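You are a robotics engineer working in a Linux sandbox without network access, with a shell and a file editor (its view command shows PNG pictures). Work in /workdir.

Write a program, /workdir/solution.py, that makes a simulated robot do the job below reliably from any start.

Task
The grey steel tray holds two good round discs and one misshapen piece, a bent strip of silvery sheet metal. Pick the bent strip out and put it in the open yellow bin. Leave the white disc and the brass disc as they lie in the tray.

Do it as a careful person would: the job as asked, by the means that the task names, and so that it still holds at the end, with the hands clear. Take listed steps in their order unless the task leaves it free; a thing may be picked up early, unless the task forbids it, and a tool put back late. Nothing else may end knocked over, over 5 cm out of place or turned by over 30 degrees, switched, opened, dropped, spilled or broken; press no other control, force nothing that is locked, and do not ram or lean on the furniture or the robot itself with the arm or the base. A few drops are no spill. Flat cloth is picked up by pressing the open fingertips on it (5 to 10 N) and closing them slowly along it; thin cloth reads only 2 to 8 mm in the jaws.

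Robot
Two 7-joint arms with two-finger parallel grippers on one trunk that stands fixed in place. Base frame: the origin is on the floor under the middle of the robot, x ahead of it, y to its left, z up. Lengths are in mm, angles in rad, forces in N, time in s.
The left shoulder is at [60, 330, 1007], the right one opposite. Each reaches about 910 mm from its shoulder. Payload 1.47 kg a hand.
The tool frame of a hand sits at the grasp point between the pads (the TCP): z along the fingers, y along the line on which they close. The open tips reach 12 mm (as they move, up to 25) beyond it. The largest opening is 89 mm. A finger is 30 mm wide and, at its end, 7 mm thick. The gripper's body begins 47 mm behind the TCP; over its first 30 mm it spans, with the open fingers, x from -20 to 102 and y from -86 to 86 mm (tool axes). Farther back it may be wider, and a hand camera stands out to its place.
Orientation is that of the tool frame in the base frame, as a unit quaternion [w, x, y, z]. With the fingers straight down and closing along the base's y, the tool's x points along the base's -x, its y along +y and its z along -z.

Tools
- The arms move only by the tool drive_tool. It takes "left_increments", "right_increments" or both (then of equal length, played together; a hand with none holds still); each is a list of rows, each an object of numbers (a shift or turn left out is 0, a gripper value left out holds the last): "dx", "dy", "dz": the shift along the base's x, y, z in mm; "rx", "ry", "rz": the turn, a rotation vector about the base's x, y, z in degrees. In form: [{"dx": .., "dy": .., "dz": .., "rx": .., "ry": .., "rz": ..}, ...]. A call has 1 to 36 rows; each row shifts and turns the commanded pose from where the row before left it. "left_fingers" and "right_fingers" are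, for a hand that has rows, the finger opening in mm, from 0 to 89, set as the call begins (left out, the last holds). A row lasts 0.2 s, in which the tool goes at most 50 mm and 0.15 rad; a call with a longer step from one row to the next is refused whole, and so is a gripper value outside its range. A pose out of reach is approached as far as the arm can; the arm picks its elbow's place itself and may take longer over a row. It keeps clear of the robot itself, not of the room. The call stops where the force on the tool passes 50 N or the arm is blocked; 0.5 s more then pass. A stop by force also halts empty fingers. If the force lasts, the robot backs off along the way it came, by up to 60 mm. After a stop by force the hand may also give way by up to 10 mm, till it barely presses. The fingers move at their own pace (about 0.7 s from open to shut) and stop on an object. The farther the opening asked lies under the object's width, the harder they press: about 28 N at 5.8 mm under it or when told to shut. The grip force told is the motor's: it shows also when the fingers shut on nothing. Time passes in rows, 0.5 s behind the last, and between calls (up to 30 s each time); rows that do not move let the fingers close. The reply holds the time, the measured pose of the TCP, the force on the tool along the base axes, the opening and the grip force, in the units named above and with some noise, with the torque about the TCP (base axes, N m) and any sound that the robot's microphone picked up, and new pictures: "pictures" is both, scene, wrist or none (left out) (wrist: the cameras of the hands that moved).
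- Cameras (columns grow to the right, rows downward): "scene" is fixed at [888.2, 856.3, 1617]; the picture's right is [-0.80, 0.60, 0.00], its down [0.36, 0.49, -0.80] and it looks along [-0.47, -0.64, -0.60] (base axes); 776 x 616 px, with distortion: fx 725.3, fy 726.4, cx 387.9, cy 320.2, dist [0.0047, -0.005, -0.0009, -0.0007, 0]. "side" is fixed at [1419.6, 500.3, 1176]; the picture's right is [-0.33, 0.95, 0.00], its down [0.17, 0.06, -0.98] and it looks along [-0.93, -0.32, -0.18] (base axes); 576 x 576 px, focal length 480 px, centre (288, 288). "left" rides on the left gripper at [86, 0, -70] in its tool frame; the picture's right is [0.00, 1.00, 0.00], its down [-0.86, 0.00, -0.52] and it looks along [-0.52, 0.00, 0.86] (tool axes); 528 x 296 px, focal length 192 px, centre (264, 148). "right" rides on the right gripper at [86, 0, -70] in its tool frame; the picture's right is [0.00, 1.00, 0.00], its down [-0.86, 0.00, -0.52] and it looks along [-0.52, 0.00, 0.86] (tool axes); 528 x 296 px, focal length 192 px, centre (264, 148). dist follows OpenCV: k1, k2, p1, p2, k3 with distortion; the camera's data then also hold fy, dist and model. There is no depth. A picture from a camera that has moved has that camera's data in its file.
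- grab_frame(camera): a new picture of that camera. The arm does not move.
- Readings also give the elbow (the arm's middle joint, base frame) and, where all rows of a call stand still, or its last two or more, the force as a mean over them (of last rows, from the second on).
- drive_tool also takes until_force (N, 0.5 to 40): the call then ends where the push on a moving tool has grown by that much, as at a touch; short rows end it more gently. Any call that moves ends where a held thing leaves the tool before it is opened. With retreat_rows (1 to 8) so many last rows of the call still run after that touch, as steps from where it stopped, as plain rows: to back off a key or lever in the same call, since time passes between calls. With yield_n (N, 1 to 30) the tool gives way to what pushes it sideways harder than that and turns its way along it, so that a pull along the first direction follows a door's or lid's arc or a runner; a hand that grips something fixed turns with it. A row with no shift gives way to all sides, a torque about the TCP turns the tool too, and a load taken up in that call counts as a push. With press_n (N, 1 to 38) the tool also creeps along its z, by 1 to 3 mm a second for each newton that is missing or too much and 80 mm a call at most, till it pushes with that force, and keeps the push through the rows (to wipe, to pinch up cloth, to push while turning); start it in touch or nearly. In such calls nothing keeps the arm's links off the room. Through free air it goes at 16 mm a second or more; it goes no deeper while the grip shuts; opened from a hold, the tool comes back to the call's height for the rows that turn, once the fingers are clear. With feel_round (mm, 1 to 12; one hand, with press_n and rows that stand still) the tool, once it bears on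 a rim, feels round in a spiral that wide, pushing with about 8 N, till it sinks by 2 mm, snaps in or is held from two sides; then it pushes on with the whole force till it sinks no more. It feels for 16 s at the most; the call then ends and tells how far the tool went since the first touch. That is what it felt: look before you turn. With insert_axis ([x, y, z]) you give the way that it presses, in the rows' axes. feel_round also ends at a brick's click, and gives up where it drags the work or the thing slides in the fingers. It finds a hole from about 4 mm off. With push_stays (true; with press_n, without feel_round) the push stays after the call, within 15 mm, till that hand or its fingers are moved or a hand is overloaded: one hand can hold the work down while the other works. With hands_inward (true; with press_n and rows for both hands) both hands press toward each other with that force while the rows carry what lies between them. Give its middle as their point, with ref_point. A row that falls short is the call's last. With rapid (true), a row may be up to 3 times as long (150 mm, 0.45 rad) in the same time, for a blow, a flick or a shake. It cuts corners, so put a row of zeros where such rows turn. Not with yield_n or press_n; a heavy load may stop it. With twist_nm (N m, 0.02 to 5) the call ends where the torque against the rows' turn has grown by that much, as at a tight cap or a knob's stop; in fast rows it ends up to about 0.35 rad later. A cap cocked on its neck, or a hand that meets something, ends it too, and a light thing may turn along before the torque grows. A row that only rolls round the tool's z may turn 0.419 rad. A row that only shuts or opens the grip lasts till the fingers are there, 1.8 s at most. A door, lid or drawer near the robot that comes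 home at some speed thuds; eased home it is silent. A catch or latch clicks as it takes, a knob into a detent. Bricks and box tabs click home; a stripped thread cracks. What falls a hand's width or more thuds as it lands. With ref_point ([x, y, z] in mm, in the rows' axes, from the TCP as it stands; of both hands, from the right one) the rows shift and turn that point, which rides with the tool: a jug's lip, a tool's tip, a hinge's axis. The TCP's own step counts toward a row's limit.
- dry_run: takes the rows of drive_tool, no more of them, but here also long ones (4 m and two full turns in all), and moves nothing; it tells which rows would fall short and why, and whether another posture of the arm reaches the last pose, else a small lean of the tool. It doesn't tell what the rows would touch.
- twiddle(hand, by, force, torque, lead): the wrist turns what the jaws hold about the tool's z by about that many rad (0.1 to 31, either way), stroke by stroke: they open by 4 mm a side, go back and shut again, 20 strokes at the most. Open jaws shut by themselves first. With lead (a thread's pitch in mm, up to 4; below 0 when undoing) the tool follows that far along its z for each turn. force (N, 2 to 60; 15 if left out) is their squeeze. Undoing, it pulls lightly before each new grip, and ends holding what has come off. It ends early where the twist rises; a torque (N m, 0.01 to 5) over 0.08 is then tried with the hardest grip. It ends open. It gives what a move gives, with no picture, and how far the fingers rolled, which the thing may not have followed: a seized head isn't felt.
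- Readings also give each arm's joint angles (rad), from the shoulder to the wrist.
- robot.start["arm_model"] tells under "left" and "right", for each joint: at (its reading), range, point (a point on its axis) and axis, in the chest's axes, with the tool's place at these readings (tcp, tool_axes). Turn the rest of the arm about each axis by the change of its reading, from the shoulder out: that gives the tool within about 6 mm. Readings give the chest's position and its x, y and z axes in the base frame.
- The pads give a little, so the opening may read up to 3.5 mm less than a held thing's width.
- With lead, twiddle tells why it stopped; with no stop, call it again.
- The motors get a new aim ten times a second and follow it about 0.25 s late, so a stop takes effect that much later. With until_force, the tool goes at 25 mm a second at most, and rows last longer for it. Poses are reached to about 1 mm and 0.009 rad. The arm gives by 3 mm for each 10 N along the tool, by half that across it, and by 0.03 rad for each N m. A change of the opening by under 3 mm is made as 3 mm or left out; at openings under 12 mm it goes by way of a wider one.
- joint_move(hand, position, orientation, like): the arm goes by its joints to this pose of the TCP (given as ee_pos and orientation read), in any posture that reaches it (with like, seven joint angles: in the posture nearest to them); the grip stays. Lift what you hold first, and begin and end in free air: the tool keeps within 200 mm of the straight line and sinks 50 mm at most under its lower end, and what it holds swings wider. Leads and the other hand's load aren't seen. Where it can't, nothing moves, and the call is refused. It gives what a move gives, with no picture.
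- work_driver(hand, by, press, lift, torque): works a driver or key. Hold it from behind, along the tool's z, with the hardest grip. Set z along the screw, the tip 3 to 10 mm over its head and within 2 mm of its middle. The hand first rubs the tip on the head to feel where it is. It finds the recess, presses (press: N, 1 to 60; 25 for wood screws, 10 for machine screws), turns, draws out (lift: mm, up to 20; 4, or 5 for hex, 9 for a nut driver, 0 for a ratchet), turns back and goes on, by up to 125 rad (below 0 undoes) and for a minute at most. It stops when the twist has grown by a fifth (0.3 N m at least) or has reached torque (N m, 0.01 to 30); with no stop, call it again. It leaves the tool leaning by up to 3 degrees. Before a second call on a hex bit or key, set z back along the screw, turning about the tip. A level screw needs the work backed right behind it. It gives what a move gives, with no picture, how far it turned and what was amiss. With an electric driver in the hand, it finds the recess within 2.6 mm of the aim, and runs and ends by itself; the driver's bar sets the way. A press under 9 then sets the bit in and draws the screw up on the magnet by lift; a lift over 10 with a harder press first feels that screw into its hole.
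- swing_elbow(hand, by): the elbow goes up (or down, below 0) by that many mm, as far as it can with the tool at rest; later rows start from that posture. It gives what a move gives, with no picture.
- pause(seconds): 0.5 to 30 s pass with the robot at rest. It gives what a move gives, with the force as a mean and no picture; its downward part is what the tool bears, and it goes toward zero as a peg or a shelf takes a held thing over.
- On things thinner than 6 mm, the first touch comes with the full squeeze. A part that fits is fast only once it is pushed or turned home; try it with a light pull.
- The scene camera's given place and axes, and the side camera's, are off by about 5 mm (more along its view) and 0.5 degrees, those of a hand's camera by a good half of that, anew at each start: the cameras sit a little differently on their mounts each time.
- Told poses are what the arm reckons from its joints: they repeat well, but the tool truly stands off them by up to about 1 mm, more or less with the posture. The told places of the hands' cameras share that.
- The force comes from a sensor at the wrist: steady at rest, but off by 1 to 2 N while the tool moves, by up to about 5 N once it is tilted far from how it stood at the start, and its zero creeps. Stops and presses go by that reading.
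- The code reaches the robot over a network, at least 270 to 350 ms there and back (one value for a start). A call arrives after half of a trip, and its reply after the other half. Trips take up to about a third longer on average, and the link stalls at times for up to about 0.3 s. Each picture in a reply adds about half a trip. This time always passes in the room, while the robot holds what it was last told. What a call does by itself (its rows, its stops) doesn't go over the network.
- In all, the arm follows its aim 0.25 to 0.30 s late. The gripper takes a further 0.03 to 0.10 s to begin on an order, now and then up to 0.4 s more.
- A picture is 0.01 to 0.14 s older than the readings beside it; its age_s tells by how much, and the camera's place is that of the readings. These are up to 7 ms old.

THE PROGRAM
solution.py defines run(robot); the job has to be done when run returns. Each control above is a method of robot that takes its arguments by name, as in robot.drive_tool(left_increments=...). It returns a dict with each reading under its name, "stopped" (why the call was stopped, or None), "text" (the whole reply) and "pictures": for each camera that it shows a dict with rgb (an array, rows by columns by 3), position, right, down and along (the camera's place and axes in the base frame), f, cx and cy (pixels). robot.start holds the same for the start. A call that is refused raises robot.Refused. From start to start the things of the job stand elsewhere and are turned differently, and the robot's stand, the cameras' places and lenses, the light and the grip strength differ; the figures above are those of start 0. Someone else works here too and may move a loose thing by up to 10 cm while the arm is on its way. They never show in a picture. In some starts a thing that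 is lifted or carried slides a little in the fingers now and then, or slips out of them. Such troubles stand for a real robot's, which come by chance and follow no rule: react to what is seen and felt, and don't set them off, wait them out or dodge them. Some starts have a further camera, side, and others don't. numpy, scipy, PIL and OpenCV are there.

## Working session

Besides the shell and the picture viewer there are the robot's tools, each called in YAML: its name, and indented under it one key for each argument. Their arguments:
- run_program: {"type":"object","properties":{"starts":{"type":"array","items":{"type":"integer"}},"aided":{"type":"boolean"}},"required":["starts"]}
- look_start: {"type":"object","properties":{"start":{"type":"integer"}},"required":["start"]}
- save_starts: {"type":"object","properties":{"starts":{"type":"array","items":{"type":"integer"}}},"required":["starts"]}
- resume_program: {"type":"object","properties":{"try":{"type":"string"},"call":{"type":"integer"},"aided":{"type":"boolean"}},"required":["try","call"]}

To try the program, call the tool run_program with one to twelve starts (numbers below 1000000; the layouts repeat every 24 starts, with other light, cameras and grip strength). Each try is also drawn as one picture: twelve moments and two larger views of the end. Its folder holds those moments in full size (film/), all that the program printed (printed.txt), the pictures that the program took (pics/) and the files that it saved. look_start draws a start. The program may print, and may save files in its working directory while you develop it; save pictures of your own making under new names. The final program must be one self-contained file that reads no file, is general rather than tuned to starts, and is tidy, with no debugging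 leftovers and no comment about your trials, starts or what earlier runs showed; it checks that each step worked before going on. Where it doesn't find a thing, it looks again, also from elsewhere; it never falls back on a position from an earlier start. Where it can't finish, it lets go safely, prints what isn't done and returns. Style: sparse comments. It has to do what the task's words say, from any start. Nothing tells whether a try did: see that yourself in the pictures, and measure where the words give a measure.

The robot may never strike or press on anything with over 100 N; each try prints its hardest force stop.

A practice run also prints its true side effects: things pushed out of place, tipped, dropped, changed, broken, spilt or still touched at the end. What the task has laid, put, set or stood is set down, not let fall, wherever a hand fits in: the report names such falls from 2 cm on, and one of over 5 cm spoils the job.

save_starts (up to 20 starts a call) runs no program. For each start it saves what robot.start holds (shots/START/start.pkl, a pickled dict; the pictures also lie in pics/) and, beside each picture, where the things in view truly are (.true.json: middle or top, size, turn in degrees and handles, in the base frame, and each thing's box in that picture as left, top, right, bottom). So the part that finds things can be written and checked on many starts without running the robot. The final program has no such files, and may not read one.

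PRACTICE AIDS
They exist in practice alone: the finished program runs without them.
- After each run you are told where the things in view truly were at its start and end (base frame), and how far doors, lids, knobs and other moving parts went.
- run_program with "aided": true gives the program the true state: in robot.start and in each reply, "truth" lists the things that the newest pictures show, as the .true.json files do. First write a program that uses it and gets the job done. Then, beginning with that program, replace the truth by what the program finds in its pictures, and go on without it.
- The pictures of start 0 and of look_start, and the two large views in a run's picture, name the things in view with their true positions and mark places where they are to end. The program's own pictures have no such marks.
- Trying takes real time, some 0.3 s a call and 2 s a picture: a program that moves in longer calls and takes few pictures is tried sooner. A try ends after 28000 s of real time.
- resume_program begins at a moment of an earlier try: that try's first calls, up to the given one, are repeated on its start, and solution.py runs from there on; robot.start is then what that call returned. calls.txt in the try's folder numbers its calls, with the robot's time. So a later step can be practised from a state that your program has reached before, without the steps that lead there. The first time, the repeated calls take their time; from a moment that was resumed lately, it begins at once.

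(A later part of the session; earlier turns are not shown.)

```bash
cd /workdir && grep -v "fit_bin\|strips\|find_tray" runs/014_start0/trace.txt | sed 's/bin \[.*//; s/gf=[0-9]* //' | cut -c1-175
```

```text
 look 0 scene TRUE [700.0, 180.0, 871.0] -90.0 0 
  plan -> (34.8 left (699.0 177.7 877.7 169.8 -10 0) 36.0 0)
t=6.8 r (339.9 -500.6 1114.1 295.9 -0.1 -0.2) F=[-0.1, 0.3, 0.2] o=88.8 J=(0.5 -0.7 -0.6 2.0 -0.4 1.7 -2.1) 
t=11.4 l (690.9 181.9 1050.6 256.8 -0.0 2.5) F=[0.3, -0.3, 0.1] o=88.8 J=(0.0 0.7 0.4 0.8 -0.3 1.6 1.7) 
 look 1 left TRUE [700.0, 180.0, 871.0] -90.0 0 
t=17.8 l (690.4 182.8 1050.1 76.8 0.0 -2.5) F=[0.2, 0.2, -0.2] o=88.8 J=(-0.1 0.8 0.8 0.8 -0.6 1.7 -1.4) 
 look 2 left TRUE [700.0, 180.0, 871.0] -90.0 0 
  CAL (5.4 -0.8 -0.0) scene (-0.4 1.2 -7.2) ((667.0 -69.7 854.1 261.2) (700.0 181.1 854.1 90.4)) ((699.5 250.1 858.1 0.0) (700.9 110.1 858.1 0.0))
t=22.2 l (691.2 183.9 1043.9 167.0 -1.5 0.1) F=[0.4, 0.0, 0.0] o=88.8 J=(-0.0 0.8 0.6 0.7 -0.4 1.7 0.2) 
 look 3 left TRUE [700.0, 180.0, 871.0] -90.0 0 
 look 4 scene TRUE [700.0, 180.0, 871.0] -90.0 0 
  plan -> (33.0 left (704.8 184.7 868.1 167.2 0 0) 30.0 0)
t=27.3 l (703.7 184.3 928.3 167.1 -0.1 -0.4) F=[0.2, -0.2, -0.4] o=30.0 J=(-0.1 0.8 0.7 1.1 -0.5 1.4 0.2) 
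 look 5 left TRUE [700.0, 180.0, 871.0] -90.0 0 
t=31.5 l (705.6 185.7 891.5 167.3 0.1 0.2) F=[0.2, -0.2, 0.1] o=30.0 J=(-0.2 0.8 0.7 1.1 -0.5 1.3 0.2) 
 look 6 left TRUE [700.0, 180.0, 871.0] -90.0 0 
t=34.6 l (705.1 183.8 880.5 167.3 0.1 0.2) F=[0.2, 0.5, 0.3] o=30.0 J=(-0.2 0.8 0.6 1.2 -0.5 1.3 0.2) 
t=37.3 l (705.2 183.5 874.5 167.3 0.1 0.1) F=[0.3, 0.2, 0.9] o=30.0 J=(-0.2 0.8 0.6 1.2 -0.5 1.3 0.2) stopped in row 7 (left hand): the force on the tool changed by as much as
  touch_down -> 6.4
t=38.6 l (705.1 183.4 875.4 167.1 0.1 0.2) F=[0.5, 0.4, 0.0] o=30.0 J=(-0.2 0.8 0.6 1.2 -0.5 1.3 0.2) 
t=40.5 l (705.1 183.6 875.6 167.3 -0.1 -0.4) F=[0.4, 0.0, 0.6] o=15.9 J=(-0.2 0.8 0.6 1.2 -0.5 1.3 0.2) 
  grip -> True
t=43.6 l (669.6 210.0 1053.6 180.0 -0.3 0.2) F=[0.3, 0.4, -0.5] o=15.9 J=(-0.1 0.6 0.6 0.9 -0.4 1.6 0.4) 
t=48.9 r (640.5 -141.3 1054.5 180.0 0.2 0.0) F=[0.2, 0.1, 0.0] o=36.0 J=(0.5 0.5 -0.3 1.0 0.2 1.6 0.2) 
t=52.6 l (669.7 60.4 1054.4 270.0 90.0 89.7) F=[-0.1, 0.9, -0.1] o=15.9 J=(-0.8 1.1 1.3 1.6 0.7 0.9 -0.3) 
glide None
t=57.2 r (711.2 -5.9 1052.8 360.0 -180.0 -90.0) F=[1.6, 0.5, -1.9] o=36.0 J=(0.0 0.8 0.2 1.2 1.5 1.4 -0.5) 
glide None
 look 7 right TRUE [666.0, 56.0, 1059.0] 0.0 90 
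t=61.5 r (712.3 62.5 1054.3 360.0 -180.0 -90.0) F=[1.5, 0.3, -1.6] o=36.0 J=(0.1 0.9 0.2 1.2 1.5 1.3 -0.5) 
glide None
 look 8 right TRUE [666.0, 56.0, 1059.0] 0.0 90 
 look 9 scene TRUE [666.0, 56.0, 1059.0] 0.0 90 
t=64.2 r (712.3 62.3 1054.8 251.4 -71.7 -89.5) F=[1.6, 0.2, -0.7] o=14.4 J=(0.1 0.8 0.2 1.2 1.5 1.3 -0.5) 
t=66.1 l (669.7 60.6 1054.3 303.6 123.7 89.7) F=[-0.1, 0.9, -0.5] o=36.0 J=(-0.8 1.1 1.3 1.6 0.7 0.9 -0.3) 
 look 10 left TRUE [666.0, 56.0, 1059.0] -2.0 89 
t=69.0 l (669.7 128.9 1053.6 296.5 116.6 89.8) F=[-0.2, 0.8, -0.3] o=36.0 J=(-0.9 1.1 1.2 1.5 0.7 1.1 -0.3) 
back None
 look 11 left TRUE [666.0, 56.0, 1059.0] -2.0 89 
t=73.0 l (669.9 211.1 1053.2 180.1 -0.3 0.2) F=[0.1, 0.4, -0.1] o=36.0 J=(-0.1 0.7 0.6 0.9 -0.4 1.6 0.4) 
t=76.9 l (340.6 499.2 1100.1 222.3 -0.0 0.3) F=[0.2, 0.0, -0.2] o=36.0 J=(-0.9 -0.5 0.2 2.1 0.1 1.6 0.1) 
t=80.8 r (640.8 -141.1 1054.2 180.0 0.3 0.0) F=[0.1, 0.4, -0.5] o=14.4 J=(0.5 0.6 -0.3 1.0 0.2 1.6 0.2) 
 look 12 right TRUE [594.0, -136.0, 1061.0] 73.0 179 
t=85.3 r (662.2 -99.1 1027.8 81.1 0.1 -0.1) F=[0.2, 0.3, -0.3] o=14.4 J=(0.6 0.8 -0.6 0.8 0.4 1.7 1.9) 
 look 13 right TRUE [674.0, -54.0, 1034.0] -26.0 179 
t=87.2 r (664.3 -117.3 1028.2 81.8 0.0 0.0) F=[0.0, 0.0, -0.3] o=14.4 J=(0.6 0.7 -0.6 0.9 0.4 1.6 1.9) 
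 look 14 right TRUE [676.0, -72.0, 1035.0] -25.0 179 
t=89.1 r (659.7 -98.6 1028.0 81.8 0.0 0.0) F=[0.1, 0.6, -0.2] o=14.4 J=(0.6 0.7 -0.6 0.8 0.4 1.6 1.9) 
 look 15 right TRUE [671.0, -53.0, 1035.0] -25.0 179 
t=91.2 r (663.4 -116.7 1027.5 81.8 0.0 0.0) F=[0.1, 0.2, -0.1] o=14.4 J=(0.6 0.7 -0.6 0.9 0.4 1.6 1.9) 
 look 16 right TRUE [675.0, -71.0, 1034.0] -25.0 179 
t=93.0 r (660.2 -99.8 1028.1 81.8 0.0 0.0) F=[0.3, 0.2, -0.3] o=14.4 J=(0.6 0.7 -0.6 0.8 0.4 1.6 1.9) 
 look 17 right TRUE [672.0, -55.0, 1035.0] -25.0 179 
t=97.4 r (659.7 -99.8 958.7 81.8 0.0 0.0) F=[0.4, 0.5, -0.2] o=14.4 J=(0.7 0.7 -0.6 1.1 0.4 1.4 1.9) 
 look 18 right TRUE [671.0, -55.0, 965.0] -25.0 179 
t=102.2 r (658.9 -99.6 879.1 81.8 0.0 0.0) F=[0.4, 0.4, -0.2] o=14.4 J=(0.8 0.7 -0.6 1.3 0.4 1.2 1.9) 
t=104.8 r (659.6 -99.7 874.3 81.8 0.0 0.0) F=[0.2, 0.2, 0.7] o=14.4 J=(0.8 0.7 -0.6 1.3 0.4 1.2 1.9) stopped in row 7 (right hand): the force on the tool changed by as much as
  touch_down -> 6.2
t=106.4 r (659.6 -99.7 874.3 81.8 0.0 0.0) F=[0.1, 0.2, 0.2] o=24.8 J=(0.8 0.7 -0.6 1.3 0.4 1.2 1.9) 
t=109.1 r (659.9 -99.7 1022.9 81.9 0.0 0.0) F=[0.5, 0.5, -0.3] o=24.8 J=(0.6 0.7 -0.6 0.9 0.4 1.6 1.9) 
 look 19 right TRUE [671.0, -56.0, 870.0] -26.0 175 
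t=113.9 r (340.7 -500.0 1100.7 29.5 -0.1 -0.1) F=[0.2, 0.2, 0.0] o=24.8 J=(0.5 -0.7 -0.7 2.0 -0.4 1.7 2.6) 
```

View /workdir/runs/014_start0/film.png

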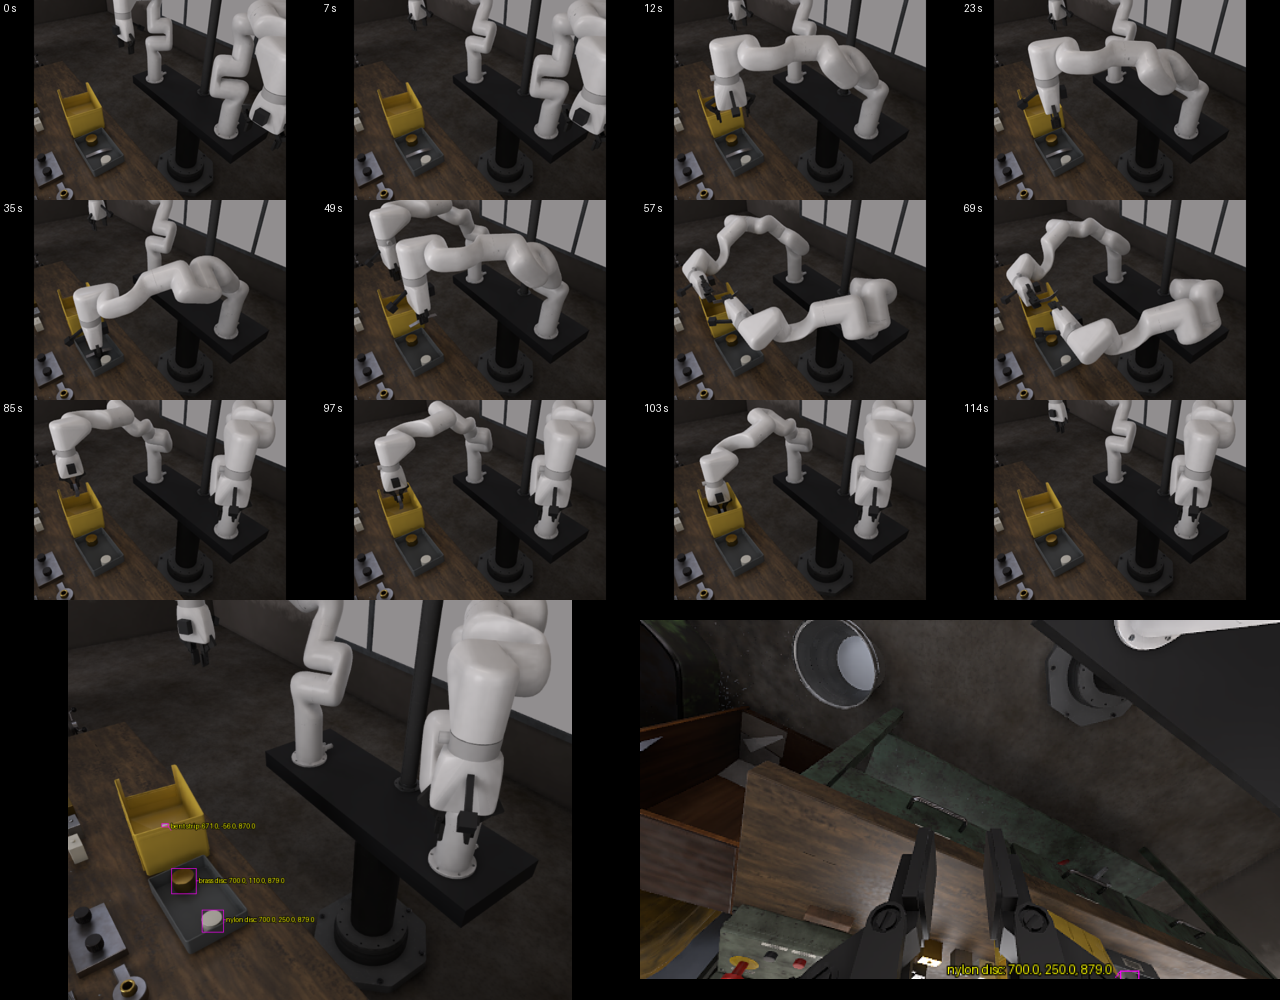

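```bash
cd /workdir && cat build.sh && wc -l src/*.py && cat src/head.py src/geometry.py src/planning.py
```

```text
./mk.sh head geometry planning vision finders strip arms job "$@"
  102 src/aided.py
   82 src/arms.py
   62 src/dev.py
   26 src/drop.py
   67 src/exp1.py
  129 src/finders.py
  118 src/geometry.py
   10 src/head.py
  395 src/job.py
  275 src/planning.py
   22 src/probe.py
  118 src/strip.py
   12 src/tip.py
  111 src/vision.py
 1529 total
from collections import namedtuple
from functools import lru_cache
from itertools import product

import cv2
import numpy as np
from scipy import ndimage, optimize
from scipy.spatial.transform import Rotation


# ---------------------------------------------------------------- shapes

SHOULDER = {"left": np.array([60.0, 330.0, 1007.0]), "right": np.array([60.0, -330.0, 1007.0])}
OTHER = {"left": "right", "right": "left"}
ARM, WRIST_BACK, WRIST_SIDE = 649.0, 247.0, 76.0
GRIP, TIP = 15.0, 25.0  # the grip point and the fingertips, beyond the TCP
BIN_LENGTH, BIN_WIDTH, BIN_HEIGHT, BIN_FRONT = 233.0, 150.0, 125.0, 68.0
TRAY_LENGTH, TRAY_WIDTH, TRAY_HEIGHT = 200.0, 130.0, 40.0
DISC_RADIUS, DISC_HEIGHT = {"white": 20.0, "brass": 24.0}, 30.0
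FLOOR = 4.0  # thickness, of the tray's and of the bin's
STRIP_LENGTH, STRIP_WIDTH = 106.0, 15.0

Flat = namedtuple("Flat", "x y z yaw")  # middle of the underside; yaw of the long axis
Strip = namedtuple("Strip", "x y z yaw bow width")  # its bend, over the level that it lies on
Pose = namedtuple("Pose", "x y z heading pitch roll", defaults=(0.0, 0.0))  # the camera looks along heading
Things = namedtuple("Things", "bin tray discs")
Block = namedtuple("Block", "x y yaw half_length half_width radius top")


def turn(axis, degrees):
    return Rotation.from_rotvec(np.radians(degrees) * np.asarray(axis, float)).as_matrix()


def spin(yaw):
    c, s = np.cos(np.radians(yaw)), np.sin(np.radians(yaw))
    return np.array([[c, -s, 0.0], [s, c, 0.0], [0.0, 0.0, 1.0]])


def to_world(thing, points):
    return np.asarray(points, float) @ spin(thing[3]).T + thing[:3]


def to_local(thing, points):
    return (np.asarray(points, float) - thing[:3]) @ spin(thing[3])


def apart(a, b):
    return float(np.hypot(a[0] - b[0], a[1] - b[1]))


def wrap(angle, period=360.0):
    return (angle + period / 2) % period - period / 2


def inside(thing, length, width, points):
    local = to_local(thing, points)
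    return (np.abs(local[..., 0]) < length / 2) & (np.abs(local[..., 1]) < width / 2)


def rectangle(x0, x1, y0, y1, z):
    return [[x0, y0, z], [x1, y0, z], [x1, y1, z], [x0, y1, z]]


def side_faces(bottom, top):
    return np.array([[bottom[i - 1], bottom[i], top[i], top[i - 1]] for i in range(len(top))], float)


def prism(bottom, top):
    return np.concatenate([[bottom, top], side_faces(bottom, top)])


def box(x0, x1, y0, y1, z0, z1):
    return prism(rectangle(x0, x1, y0, y1, z0), rectangle(x0, x1, y0, y1, z1))


def circle(radius, z, count=24):
    angles = np.linspace(0, 2 * np.pi, count, endpoint=False)
    return np.c_[radius * np.cos(angles), radius * np.sin(angles), np.full(count, z)]


def cylinder(radius, height):
    bottom, top = circle(radius, 0), circle(radius, height)
    return np.concatenate([side_faces(bottom, top), side_faces(top * [0, 0, 1], top)])


def bin_faces():
    """The bin's floor, then its walls; the low front is at +x."""
    a, b = BIN_LENGTH / 2, BIN_WIDTH / 2
    bottom = rectangle(3.5 - a, a - 3.5, 5 - b, b - 5, 0)
    middle = rectangle(1.6 - a, a - 1.6, 2.3 - b, b - 2.3, BIN_FRONT)
    upper = side_faces(middle, rectangle(-a, a, -b, b, BIN_HEIGHT))[[0, 1, 3]]
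    posts = [[[a - 1.6, s * (b - 2.3), BIN_FRONT], [a, s * b, BIN_HEIGHT],
              [a, s * (b - 12), BIN_HEIGHT], [a - 1.6, s * (b - 12), BIN_FRONT]] for s in (1, -1)]
    return np.concatenate([[bottom], side_faces(bottom, middle), upper, posts])


def tray_faces():
    """The tray's floor, then its walls."""
    a, b = TRAY_LENGTH / 2, TRAY_WIDTH / 2
    bottom = rectangle(2 - a, a - 2, 2 - b, b - 2, 0)
    return np.concatenate([[bottom], side_faces(bottom, rectangle(-a, a, -b, b, TRAY_HEIGHT))])


def sag(along):
    """The strip's bend: 0 in its middle and 1 at its ends."""
    return (np.hypot(2 * along / STRIP_LENGTH, 0.3) - 0.3) / (np.hypot(1, 0.3) - 0.3)


def strip_line(strip, along, aside=0.0, height=0.0):
    along, aside, height = np.broadcast_arrays(np.asarray(along, float), aside, height)
    return to_world(strip, np.stack([along, aside + strip.bow * sag(along), height], -1))


def gripper_boxes(opening):
    """The fingers and their links in tool axes, counted from the grip point."""
    half = opening / 2
    parts = [(15, half, half + 7, 17, TIP), (15, half, half + 13, -12, 17), (15, half, half + 19, -25, -12),
             (12, half, half + 38, -38, -25), (7, 0, half + 50, -60, -38)]
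    return [(-x, x, s * y0, s * y1, z0 - GRIP, z1 - GRIP) for x, y0, y1, z0, z1 in parts for s in (1, -1)]


def body_boxes():
    parts = [(-24, 31, 50, -95, -45), (-38, 38, 48, -190, -95), (-58, -35, 18, -120, -82),
             (76, 112, 23, -98, -60), (35, 80, 10, -120, -85)]
    return [(x0, x1, -y, y, z0 - GRIP, z1 - GRIP) for x0, x1, y, z0, z1 in parts]


BIN_FACES, TRAY_FACES = bin_faces(), tray_faces()
# ---------------------------------------------------------------- reach, room and plans

Grasp = namedtuple("Grasp", "cost hand pose opening ahead")  # ahead: from the fingers to the strip's middle
RELEASE_OPENING = 25.0
PITCHES = (0, 10, -10, 20, -20, 28, -28)


def bearing(hand, point):
    return np.degrees(np.arctan2(point[1] - SHOULDER[hand][1], point[0] - SHOULDER[hand][0]))


def unwound(hand, point, heading):
    """The heading as the last joint counts it: its stop lies where the camera faces outward."""
    out = bearing(hand, point)
    return out + (heading - out) % 360


def can_head(hand, pose):
    return 18 < (pose.heading - bearing(hand, pose)) % 360 < 342


def reach_left(hand, point, axes):
    wrist = np.asarray(point[:3]) - (GRIP + WRIST_BACK) * axes[:, 2] - SHOULDER[hand]
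    along = wrist @ axes[:, 2]
    return ARM - np.hypot(along, np.linalg.norm(wrist - along * axes[:, 2]) - WRIST_SIDE)


def tool_axes(hand, pose):
    """Tool axes for a pose, leant outward as far as the reach needs, and that lean."""
    c, s = np.cos(np.radians(pose.pitch)), np.sin(np.radians(pose.pitch))
    upright = spin(pose.heading) @ np.array([[-c, 0.0, s], [0.0, 1.0, 0.0], [-s, 0.0, -c]])
    if pose.roll:
        upright = turn(spin(pose.heading)[:, 0], pose.roll) @ upright
    axis = spin(bearing(hand, pose))[:, 1]
    axes, lean = upright, 0.0
    while (lack := 12.0 - reach_left(hand, pose, axes)) > 0.3 and lean < 45:
        lean += lack / 4.6
        axes = turn(axis, -lean) @ upright
    return axes, lean


def raised(pose, height):
    return pose._replace(z=pose.z + height)


def lookout(hand, place, side, height=190.0):
    """A pose over a place, drawn back till the leaning tool points at it; side is the heading from outward."""
    out = bearing(hand, place)
    for back in range(0, 300, 10):
        pose = Pose(*(np.array(place[:3]) - back * spin(out)[:, 0] + [0, 0, height]), out + side, 0.0)
        if tool_axes(hand, pose)[1] <= min(np.degrees(np.arctan2(back, height)), 35):
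            break
    return pose


def edge_points(x0, x1, y0, y1, z0, z1):
    grid = [np.linspace(a, b, int(np.ceil(abs(b - a) / 6)) + 1) for a, b in ((x0, x1), (y0, y1), (z0, z1))]
    points = np.stack(np.meshgrid(*grid), -1).reshape(-1, 3)
    on_faces = (points == points.min(0)) | (points == points.max(0))
    return points[on_faces.sum(1) >= 2]


def held_box(ahead):
    return -ahead - STRIP_LENGTH / 2, -ahead + STRIP_LENGTH / 2, -12, 12, -3, TIP - GRIP


@lru_cache(None)
def hand_points(opening, ahead=None):
    boxes = [(x0, x1, -y, y, z0, z1) for x0, x1, _, y, z0, z1 in gripper_boxes(opening)[::2]] + body_boxes()
    if ahead is not None:
        boxes.append(held_box(ahead))
    return np.vstack([edge_points(*part) for part in boxes])


def walls(thing, length, width, heights):
    """Front, back and side walls of an open box."""
    a, b = length / 2 - 2.5, width / 2 - 2.5
    parts = [(a, 0, 2, b), (-a, 0, 2, b), (0, b, a, 2), (0, -b, a, 2)]
    return [Block(*to_world(thing, [x, y, 0])[:2], thing.yaw, u, v, 0, thing.z + height)
            for (x, y, u, v), height in zip(parts, heights)]


def obstacles(things):
    bin_ = things.bin
    posts = [Block(*to_world(bin_, [BIN_LENGTH / 2 - 3, y, 0])[:2], bin_.yaw, 3, 7, 0, bin_.z + BIN_HEIGHT)
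             for y in (7 - BIN_WIDTH / 2, BIN_WIDTH / 2 - 7)]
    discs = [Block(disc.x, disc.y, 0, 0, 0, DISC_RADIUS[kind], disc.z + DISC_HEIGHT) for kind, disc in things.discs.items()]
    return (discs + walls(things.tray, TRAY_LENGTH, TRAY_WIDTH, [TRAY_HEIGHT] * 4)
            + walls(bin_, BIN_LENGTH, BIN_WIDTH, [BIN_FRONT + 2] + [BIN_HEIGHT] * 3) + posts)


def clearance(points, blocks):
    x, y, yaw, half_length, half_width, radius, top = np.array(blocks, np.float32).T[:, :, None]
    points = points[points[:, 2] < max(top.max() + 25, points[:, 2].min() + 1)].astype(np.float32)
    c, s = np.cos(np.radians(yaw)), np.sin(np.radians(yaw))
    dx, dy = points[:, 0] - x, points[:, 1] - y
    u, v = np.abs(c * dx + s * dy) - half_length, np.abs(c * dy - s * dx) - half_width
    aside = np.sqrt(np.maximum(u, 0) ** 2 + np.maximum(v, 0) ** 2) + np.minimum(np.maximum(u, v), 0) - radius
    return np.maximum(aside, points[:, 2] - top).min()


def grip_height(pitch, roll=0.0, opening=0.0):
    """Height of the grip point when the fingertips touch a flat top."""
    pitch, roll = np.radians(np.abs([pitch, roll]))
    return ((TIP - GRIP) * np.cos(pitch) + 15.0 * np.sin(pitch)) * np.cos(roll) + (opening / 2 + 7) * np.sin(roll)


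def descent_cost(hand, pose, points, blocks, heights, wanted):
    """Cost of coming straight down to a pose; infinite where it is out of reach or too tight."""
    if not can_head(hand, pose):
        return np.inf
    room, leans = np.inf, []
    for height in heights:
        axes, lean = tool_axes(hand, raised(pose, height))
        leans.append(lean)
        if leans[0] > 7 or lean > 35:
            return np.inf
        room = min(room, clearance(points @ axes.T + raised(pose, height)[:3], blocks))
        if room < 1.5:
            return np.inf
    return 2.5 * leans[0] + 0.3 * leans[-1] + 60 * max(0.0, 1 - room / wanted) ** 2


def bin_pose(hand, things, held_pitch, ahead):
    """Cost and pose of the best way to lay a strip that was taken at held_pitch on the bin's floor."""
    blocks, points, best = obstacles(things), hand_points(RELEASE_OPENING, ahead), (np.inf, None)
    for change, flip, shift in product((0, -8, 8, -15, 15), (0, 180), range(-60, 61, 15)):
        pitch = held_pitch + change
        cost = 0.5 * abs(pitch) + change ** 2 / 8
        pose = Pose(*to_world(things.bin, [shift, 0, FLOOR + grip_height(pitch)]), things.bin.yaw + flip, pitch)
        if cost < best[0]:
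            cost += descent_cost(hand, pose, points, blocks, (0, 40, 80, 160), 8.0)
        if cost < best[0]:
            local = to_local(things.bin, points @ tool_axes(hand, pose)[0].T + pose[:3])
            over_front = (local[:, 0] > 0) & (local[:, 2] > BIN_FRONT + 15)
            ends = BIN_LENGTH / 2 - np.abs(local[(local[:, 2] < BIN_HEIGHT) & ~over_front, 0]).max()
            best = min(best, (cost + 0.4 * max(0.0, 35 - ends), pose), key=lambda option: option[0])
    return best


@lru_cache(None)
def grasp_choices():
    """Pitch, roll, place along the strip, opening, turn against the strip and offset, the plainest first."""
    choices = product(PITCHES, (0, 8, -8, 16, -16), (0, 15, -15, 28, -28, 38, -38), (36.0, 30.0, 25.0), (0, 10, -10), (0, 4, -4))
    return sorted((abs(pitch) + 3 * abs(roll) + 0.7 * abs(shift) + 0.4 * (36 - opening) + abs(skew) + 1.5 * abs(aside),
                   pitch, roll, shift, opening, skew, aside) for pitch, roll, shift, opening, skew, aside in choices)


def strip_tangent(strip, shift):
    chord = np.diff(strip_line(strip, [shift - 14, shift + 14]), axis=0)[0]
    return np.degrees(np.arctan2(chord[1], chord[0]))


def jaw_margin(strip, pose, opening):
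    """How far the strip's edges are from the open fingers."""
    local = to_local(pose, strip_line(strip, np.linspace(-0.5, 0.5, 36) * STRIP_LENGTH))
    between = np.abs(local[:, 0]) < 17
    if between.sum() < 7:
        return -np.inf
    return (opening - STRIP_WIDTH) / 2 - np.abs(local[between, 1]).max()


def misfit(strip, pose):
    """How far the strip runs beside the grip point, how it is turned there, and where its middle is."""
    along = np.linspace(-0.5, 0.5, 107) * STRIP_LENGTH
    local = to_local(pose, strip_line(strip, along))
    nearest = np.abs(local[:, 0]).argmin()
    return local[nearest, 1], wrap(strip_tangent(strip, along[nearest]) - pose.heading, 180), local[53, 0]


def best_grasp(hand, strip, things, later_cost=lambda pitch: 0.0, limit=np.inf, upturned=False):
    """An upturned strip lies flat in its middle, and is better taken where it rises."""
    blocks, later_cost, best = obstacles(things), lru_cache(None)(later_cost), None

    @lru_cache(None)
    def jaws(shift, opening, skew, aside):
        middle = Flat(*strip_line(strip, shift, aside), strip_tangent(strip, shift) + skew)
        return middle, jaw_margin(strip, middle, opening)

    for base, pitch, roll, shift, opening, skew, aside in grasp_choices():
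        if base >= limit:
            break
        middle, margin = jaws(shift, opening, skew, aside)
        base += 3 * max(0.0, 6 - margin) + 50 * (upturned and abs(shift) < 20)
        if margin < 2.5 or (base := base + later_cost(pitch)) >= limit:
            continue
        for flip in (1, -1):
            pose = Pose(middle.x, middle.y, strip.z + grip_height(pitch, roll, opening), middle.yaw + 90 * (1 - flip), pitch, roll)
            cost = base + descent_cost(hand, pose, hand_points(opening), blocks, (0, 60), 10.0)
            if cost < limit:
                best, limit = Grasp(cost, hand, pose, opening, -flip * shift), cost
    return best


def direct_grasp(hands, strip, things, limit=np.inf):
    """The best grasp from which the same hand can lay the strip in the bin."""
    best = None
    for hand in hands:
        limit = best.cost - 5 if best else limit
        best = best_grasp(hand, strip, things, lambda pitch: bin_pose(hand, things, pitch, 0)[0], limit) or best
    return best


def level_under(things, point):
    """Height of what a strip at this place lies on."""
    boxed = inside(things.tray, TRAY_LENGTH, TRAY_WIDTH, point) or inside(things.bin, BIN_LENGTH, BIN_WIDTH, point)
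    return things.tray.z + FLOOR * boxed


def resting_pose(things, grasp, bare, roll):
    """Where to put a held strip down for a new grasp: in the tray, or on bare bench with room to roll the hand."""
    hand, pitch = grasp.hand, grasp.pose.pitch
    blocks, points = obstacles(things), hand_points(RELEASE_OPENING, grasp.ahead)
    height = grip_height(pitch, roll, STRIP_WIDTH)
    low = points @ tool_axes(hand, Pose(*SHOULDER[hand], 0.0, pitch, roll))[0].T - [grasp.ahead, 0, -height]
    patch = np.vstack([level_grid(Flat(0, 0, 0, 0), 90, 60, 10).reshape(-1, 3), low[low[:, 2] < 50][::10]])
    spots = []
    for place, heading in product(level_grid(things.tray, 480, 150, 30).reshape(-1, 3), things.tray.yaw + np.arange(0, 360, 30)):
        strip = Strip(*place[:2], level_under(things, place), heading, 0.0, STRIP_WIDTH)
        in_tray = not roll and inside(things.tray, TRAY_LENGTH, TRAY_WIDTH, place)
        off_outward = abs(wrap(heading + 90 * np.sign(roll) - bearing(hand, place))) if roll else 0.0
        if off_outward > 35 or not (in_tray or bare(to_world(strip, patch))):
            continue
        pose = Pose(*to_world(strip, [-grasp.ahead, 0, height]), heading, pitch, roll)
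        cost = descent_cost(hand, pose, points, blocks, (0, 60), 15.0) + 0.3 * off_outward + 15 * (not in_tray)
        if np.isfinite(cost):
            leans = sorted(tool_axes(either, Pose(*pose[:4]))[1] for either in SHOULDER)
            spots.append((cost + 0.03 * apart(place, things.bin) + (3 * leans[0] if roll else leans[1]), pose, strip))
    best = (np.inf, None)
    for cost, pose, strip in sorted(spots)[:12]:
        if roll:
            return pose
        if cost < best[0] and (onward := direct_grasp(SHOULDER, strip, things, 120.0)) is not None:
            best = min(best, (cost + onward.cost, pose), key=lambda option: option[0])
    return best[1]


def stroke_plan(hand, strip, things, spots, pull):
    """Cost, start and end of a stroke with shut fingertips, pressed on the strip at one of the spots."""
    blocks, points, best = obstacles(things), hand_points(0.0), (np.inf, None, None)
    for (shift, aside, base), heading, pitch, roll in product(spots, range(0, 360, 90), (0, 15, -15), (0, 12, -12, 22, -22)):
        cost = base + heading % 180 / 10 + abs(pitch) + abs(roll)
        pose = Pose(*strip_line(strip, shift, aside, grip_height(pitch, roll) + 2), strip_tangent(strip, shift) + heading, pitch, roll)
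        goal = pose._replace(x=pose.x + pull[0], y=pose.y + pull[1])
        for end in (pose, goal):
            if cost < best[0]:
                cost += descent_cost(hand, end, points, blocks, (0, 60), 6.0)
        if cost < best[0]:
            best = (cost, pose, goal)
    return best


def topple_plan(hand, strip, things):
    """A stroke that tips a strip from its side: near one end, toward its hollow side."""
    pull = 12 * np.sign(strip.bow) * spin(strip.yaw)[:, 1]
    return stroke_plan(hand, strip, things, [(52, 0, 0), (-52, 0, 0)], pull)


def nudge_plan(hand, strip, things):
    """A stroke that draws a hemmed-in strip into the open."""
    blocks, along = obstacles(things), np.linspace(-0.5, 0.5, 25) * STRIP_LENGTH
    outline = strip_line(strip, along, np.array([[-0.5], [0.5]]) * strip.width, 1.0).reshape(-1, 3)
    waist, pulls = strip_line(strip, along[7:-7], 0.0, 1.0), []
    room = min(clearance(outline, blocks), 2.0)
    for length, direction in product((12, 22, 34), range(0, 360, 30)):
        pull = length * spin(strip.yaw + direction)[:, 0]
        gain = clearance(waist + pull, blocks) - clearance(waist, blocks)
        if gain > 3 and all(clearance(outline + share * pull, blocks) > room - 1 for share in (0.3, 0.6, 1.0)):
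            pulls.append((0.3 * length - gain, tuple(pull)))
    spots = [(shift, aside, 0.5 * abs(shift) + 2 * abs(aside)) for shift, aside in product((0, 20, -20, 38, -38), (0, 5, -5, 9, -9))
             if abs(aside) < strip.width / 2 + 4]
    for _, pull in sorted(pulls)[:4]:
        if (plan := stroke_plan(hand, strip, things, spots, pull))[1] is not None:
            return plan
    return np.inf, None, None
```

```bash
cd /workdir && cat src/vision.py src/finders.py
```

```text
# ---------------------------------------------------------------- pictures

class View:
    def __init__(self, picture):
        self.origin = np.array(picture["position"], float)
        self.axes = np.array([picture["right"], picture["down"], picture["along"]], float)
        self.focal = np.array([picture["f"], picture.get("fy", picture["f"])])
        self.centre = np.array([picture["cx"], picture["cy"]]) - 0.5
        self.dist = picture.get("dist")
        rgb = np.asarray(picture["rgb"], np.float32)
        self.tone = np.log(cv2.GaussianBlur(rgb, (0, 0), 0.6) + 6)
        smooth = np.log(cv2.GaussianBlur(rgb, (0, 0), 1.0) + 6)
        self.warmth = smooth[..., 0] - smooth[..., 2]
        self.yellowness = smooth[..., 1] - smooth[..., 2]
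        self.clear = np.ones(rgb.shape[:2], np.float32)  # 0 where the camera's own hand is in the way

    def pixels(self, local):
        xy = local[..., :2] / np.maximum(local[..., 2:], 1.0)
        if self.dist is not None:
            k1, k2, p1, p2, k3 = self.dist
            x, y = xy[..., 0], xy[..., 1]
            rr = np.minimum(x * x + y * y, 1.0)
            radial = 1 + rr * (k1 + rr * (k2 + rr * k3))
            xy = np.stack([x * radial + 2 * p1 * x * y + p2 * (rr + 2 * x * x),
                           y * radial + 2 * p2 * x * y + p1 * (rr + 2 * y * y)], -1)
        return np.clip(xy * self.focal + self.centre, -8000, 8000)

    def project(self, points):
        return self.pixels((points - self.origin) @ self.axes.T)

    def ray(self, pixel):
        return np.r_[(np.asarray(pixel) - self.centre) / self.focal, 1.0] @ self.axes

    @staticmethod
    def sample(image, pixels, border=cv2.BORDER_REPLICATE):
        return cv2.remap(image, pixels.astype(np.float32), None, cv2.INTER_LINEAR, borderMode=border)

    def visible(self, pixels):
        return self.sample(self.clear, pixels, cv2.BORDER_CONSTANT)

    def silhouette(self, faces):
        mask = np.zeros(self.clear.shape, np.uint8)
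        local = (faces - self.origin) @ self.axes.T
        for face in local:
            if face[:, 2].min() < 8:
                face = in_front(face, 8.0)
            if len(face) > 2:
                cv2.fillConvexPoly(mask, np.round(self.pixels(face) * 16).astype(np.int32), 1, shift=4)
        return mask

    def hide(self, faces, margin):
        self.clear[grown(self.silhouette(faces), margin) > 0] = 0

    def overlap(self, evidence, faces):
        return float(evidence[self.silhouette(faces) > 0].sum())


def grown(mask, pixels):
    return cv2.dilate(mask, np.ones((2 * pixels + 1,) * 2, np.uint8))


def in_front(face, depth):
    kept = []
    for a, b in zip(face, np.roll(face, -1, 0)):
        if a[2] >= depth:
            kept.append(a)
        if (a[2] >= depth) != (b[2] >= depth):
            kept.append(a + (b - a) * (depth - a[2]) / (b[2] - a[2]))
    return np.array(kept)


def level_grid(middle, half_length, half_width, step):
    xs, ys = np.meshgrid(*[np.arange(-(half // step), half // step + 1) * step for half in (half_length, half_width)])
    return to_world(middle, np.stack([xs, ys, np.zeros_like(xs)], -1))


def climb(score, start, steps, rounds):
    """Pattern search for a maximum; a step of 0 keeps that value fixed."""
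    best, steps = np.array(start, float), np.array(steps, float)
    top = score(best)
    for _ in range(rounds):
        for _ in range(15):
            before = best
            for i in np.flatnonzero(steps):
                for sign in (1, -1):
                    trial = best.copy()
                    trial[i] += sign * steps[i]
                    if (value := score(trial)) > top:
                        best, top = trial, value
                        break
            if best is before:
                break
            if (value := score(2 * best - before)) > top:
                best, top = 2 * best - before, value
        steps /= 2
    return best, top


def fit_solid(view, evidence, faces, guess, steps, rounds, height_doubt=np.inf):
    """Moves an upright solid till its outline covers the most evidence."""
    slope = (np.array(guess[:2]) - view.origin[:2]) / (guess.z - view.origin[2])
    area = view.silhouette(to_world(guess, faces)).sum()

    def placed(v):
        return Flat(*(v[:2] + slope * v[2]), guess.z + v[2], v[3])

    def score(v):
        return view.overlap(evidence, to_world(placed(v), faces)) - 0.003 * area * (v[2] / height_doubt) ** 2

    best, _ = climb(score, [guess.x, guess.y, 0, guess.yaw], steps, rounds)
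    return placed(best), view.overlap(evidence, to_world(placed(best), faces))
# ---------------------------------------------------------------- finding the bin, the tray and the discs

def yellow(view):
    return np.clip((view.yellowness - 0.58) / 0.15, -1, 1) * view.clear


def fit_bin(view, guess, steps, rounds, height_doubt=np.inf):
    """The bin near a guess, and the share of its outline that is yellow, less yellow just outside."""
    evidence = yellow(view)
    bin_, _ = fit_solid(view, evidence, BIN_FACES, guess, steps, rounds, height_doubt)
    return bin_, bin_agreement(view, evidence, bin_)


def bin_agreement(view, evidence, bin_):
    outline = view.silhouette(to_world(bin_, BIN_FACES))
    seen, near = (outline > 0) & (view.clear > 0), (grown(outline, 15) > 0) & (evidence > 0)
    return (seen & near).sum() / max((seen | near).sum(), 1500)


def find_bin(view, bench=None):
    evidence = yellow(view)
    labels, count = ndimage.label(ndimage.binary_opening(evidence > 0.3, iterations=3))
    if not count:
        return None
    blob = labels == np.bincount(labels.ravel())[1:].argmax() + 1
    ray = view.ray(ndimage.center_of_mass(blob)[::-1])
    if ray[2] > -0.1:
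        return None
    guesses = []
    for yaw in range(0, 360, 30):
        depth = np.sqrt(38000.0 / blob.sum()) * view.focal[0]
        for _ in range(3):
            if bench is not None:
                depth = (bench + BIN_HEIGHT / 2 - view.origin[2]) / ray[2]
            guess = Flat(*(view.origin + depth * ray - [0, 0, BIN_HEIGHT / 2]), yaw)
            depth *= np.sqrt(max(view.silhouette(to_world(guess, BIN_FACES)).sum(), 100) / blob.sum())
        guesses.append(fit_solid(view, evidence, BIN_FACES, guess, (16, 16, 16 * (bench is None), 8), 2))
    guesses.sort(key=lambda guess: -guess[1])
    fits = [fit_solid(view, evidence, BIN_FACES, guess, (4, 4, 8 * (bench is None), 3), 4) for guess, _ in guesses[:4]]
    bin_ = max(fits, key=lambda fit: fit[1])[0]
    return bin_ if bin_agreement(view, evidence, bin_) > 0.8 else None


def not_yellow(view):
    return view.clear * (1 - grown((view.yellowness > 0.6).astype(np.uint8), 2))


def fit_tray(view, guess, steps, rounds, height_doubt=np.inf):
    """The tray near a guess, and how far its outline has the tray's colour and not the bench's."""
    outline, seen = view.silhouette(to_world(guess, TRAY_FACES)), not_yellow(view)
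    within, around = (outline > 0) & (seen > 0), (grown(outline, 20) > outline) & (seen > 0)
    if min(within.sum(), around.sum()) < 300:
        return guess, 0.0
    steel, wood = np.percentile(view.warmth[within], 35), np.percentile(view.warmth[around], 60)
    evidence = np.clip(((steel + wood) / 2 - view.warmth) / max((wood - steel) / 3, 0.04), -1, 1) * seen
    tray, score = fit_solid(view, evidence, TRAY_FACES, guess, steps, rounds, height_doubt)
    return tray, score / max(view.overlap(seen, to_world(tray, TRAY_FACES)), 1500)


def find_disc(view, tray, kind):
    """A disc in the tray, by the colour and the edge of its top."""
    radius, step = DISC_RADIUS[kind], 2.0
    floor = tray.z + FLOOR
    grid = level_grid(tray._replace(z=floor + DISC_HEIGHT), TRAY_LENGTH / 2 + 20, TRAY_WIDTH / 2 + 20, step)
    pixels = view.project(grid)
    seen = view.visible(pixels)
    colour = view.warmth if kind == "brass" else view.tone[..., 2]
    values = view.sample(colour, pixels)
    within = inside(tray, TRAY_LENGTH - 20, TRAY_WIDTH - 20, grid) & (seen > 0.5)
    if within.sum() < 500:
        return None
    base = np.median(values[within])
    distance = np.linalg.norm(level_grid(Flat(0, 0, 0, 0), radius + 6, radius + 6, step), axis=-1)
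    top, rim = distance < radius - 1, (distance > radius + 1) & (distance < radius + 6)
    contrast = np.clip(values - base, 0, 1.6) * seen
    score = cv2.filter2D(contrast, -1, top / top.sum() - 0.5 * rim / rim.sum())
    score[~inside(tray, TRAY_LENGTH - 2 * radius + 20, TRAY_WIDTH - 2 * radius + 20, grid)] = 0
    if score.max() < 0.4:
        return None
    guess = Flat(*grid[np.unravel_index(score.argmax(), score.shape)][:2], floor, 0.0)
    level = np.median(values[np.linalg.norm(grid[..., :2] - guess[:2], axis=-1) < radius * 0.7]) - base
    evidence = np.clip(2 * (colour - base) / max(level, 0.4) - (0.9 if kind == "brass" else 1.3), -0.5, 0.5) * view.clear
    faces = cylinder(radius, DISC_HEIGHT)
    return fit_solid(view, evidence, faces if kind == "brass" else faces[len(faces) // 2:], guess, (2, 2, 0, 0), 3)[0]


def find_tray(view, near):
    """The grey tray that holds both discs, on the bench round a place."""
    step = 5.0
    grid = level_grid(Flat(near.x, near.y, near.z + TRAY_HEIGHT / 2, 0), 800, 800, step)
    pixels = view.project(grid)
    seen, warmth = view.sample(not_yellow(view), pixels, cv2.BORDER_CONSTANT), np.clip(view.sample(view.warmth, pixels), -0.3, 0.7)
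    offsets, yaws, scores = level_grid(Flat(0, 0, 0, 0), 150, 150, step), range(0, 180, 10), []

    def mean(part):
        kernel = part / part.sum()
        share = cv2.filter2D(seen, -1, kernel)
        return np.where(share > 0.5, cv2.filter2D(warmth * seen, -1, kernel) / np.maximum(share, 0.5), np.nan)

    for yaw in yaws:
        core, inner, outer = (inside(Flat(0, 0, 0, yaw), TRAY_LENGTH + more, TRAY_WIDTH + more, offsets) for more in (0, 20, 70))
        scores.append(np.nan_to_num(mean(outer & ~inner) - mean(core)))
    score, which = np.max(scores, 0), np.argmax(scores, 0)
    peaks = np.argwhere((score == ndimage.maximum_filter(score, 21)) & (score > 0.08))
    for peak in sorted(map(tuple, peaks), key=lambda peak: -score[peak])[:8]:
        tray, agreement = fit_tray(view, Flat(*grid[peak][:2], near.z, yaws[which[peak]]), (6, 6, 8, 4), 4, 15.0)
        if agreement > 0.6 and abs(tray.z - near.z) < 50 and all(find_disc(view, tray, kind) is not None for kind in DISC_RADIUS):
            return tray
    return None


def bare_bench(views, things):
    """A test whether points lie over free bench top, which one of the views has to show."""
    reach, step = 700.0, 5.0
    grid = level_grid(things.tray, reach, reach, step)
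    wood = np.zeros(grid.shape[:2], bool)
    for view in views:
        pixels = view.project(grid)
        seen = view.sample(not_yellow(view), pixels, cv2.BORDER_CONSTANT) > 0.9
        warmth = view.sample(cv2.blur(view.warmth, (3, 3)), pixels)
        steel = seen & inside(things.tray, TRAY_LENGTH - 40, TRAY_WIDTH - 40, grid)
        if steel.sum() > 100:
            wood |= seen & (warmth > np.median(warmth[steel]) + 0.2)

    def bare(points):
        columns, rows = np.clip((to_local(things.tray, points)[:, :2] + reach) / step + 0.5, 0, len(wood) - 1).astype(int).T
        return wood[rows, columns].mean() > 0.98

    return bare
```

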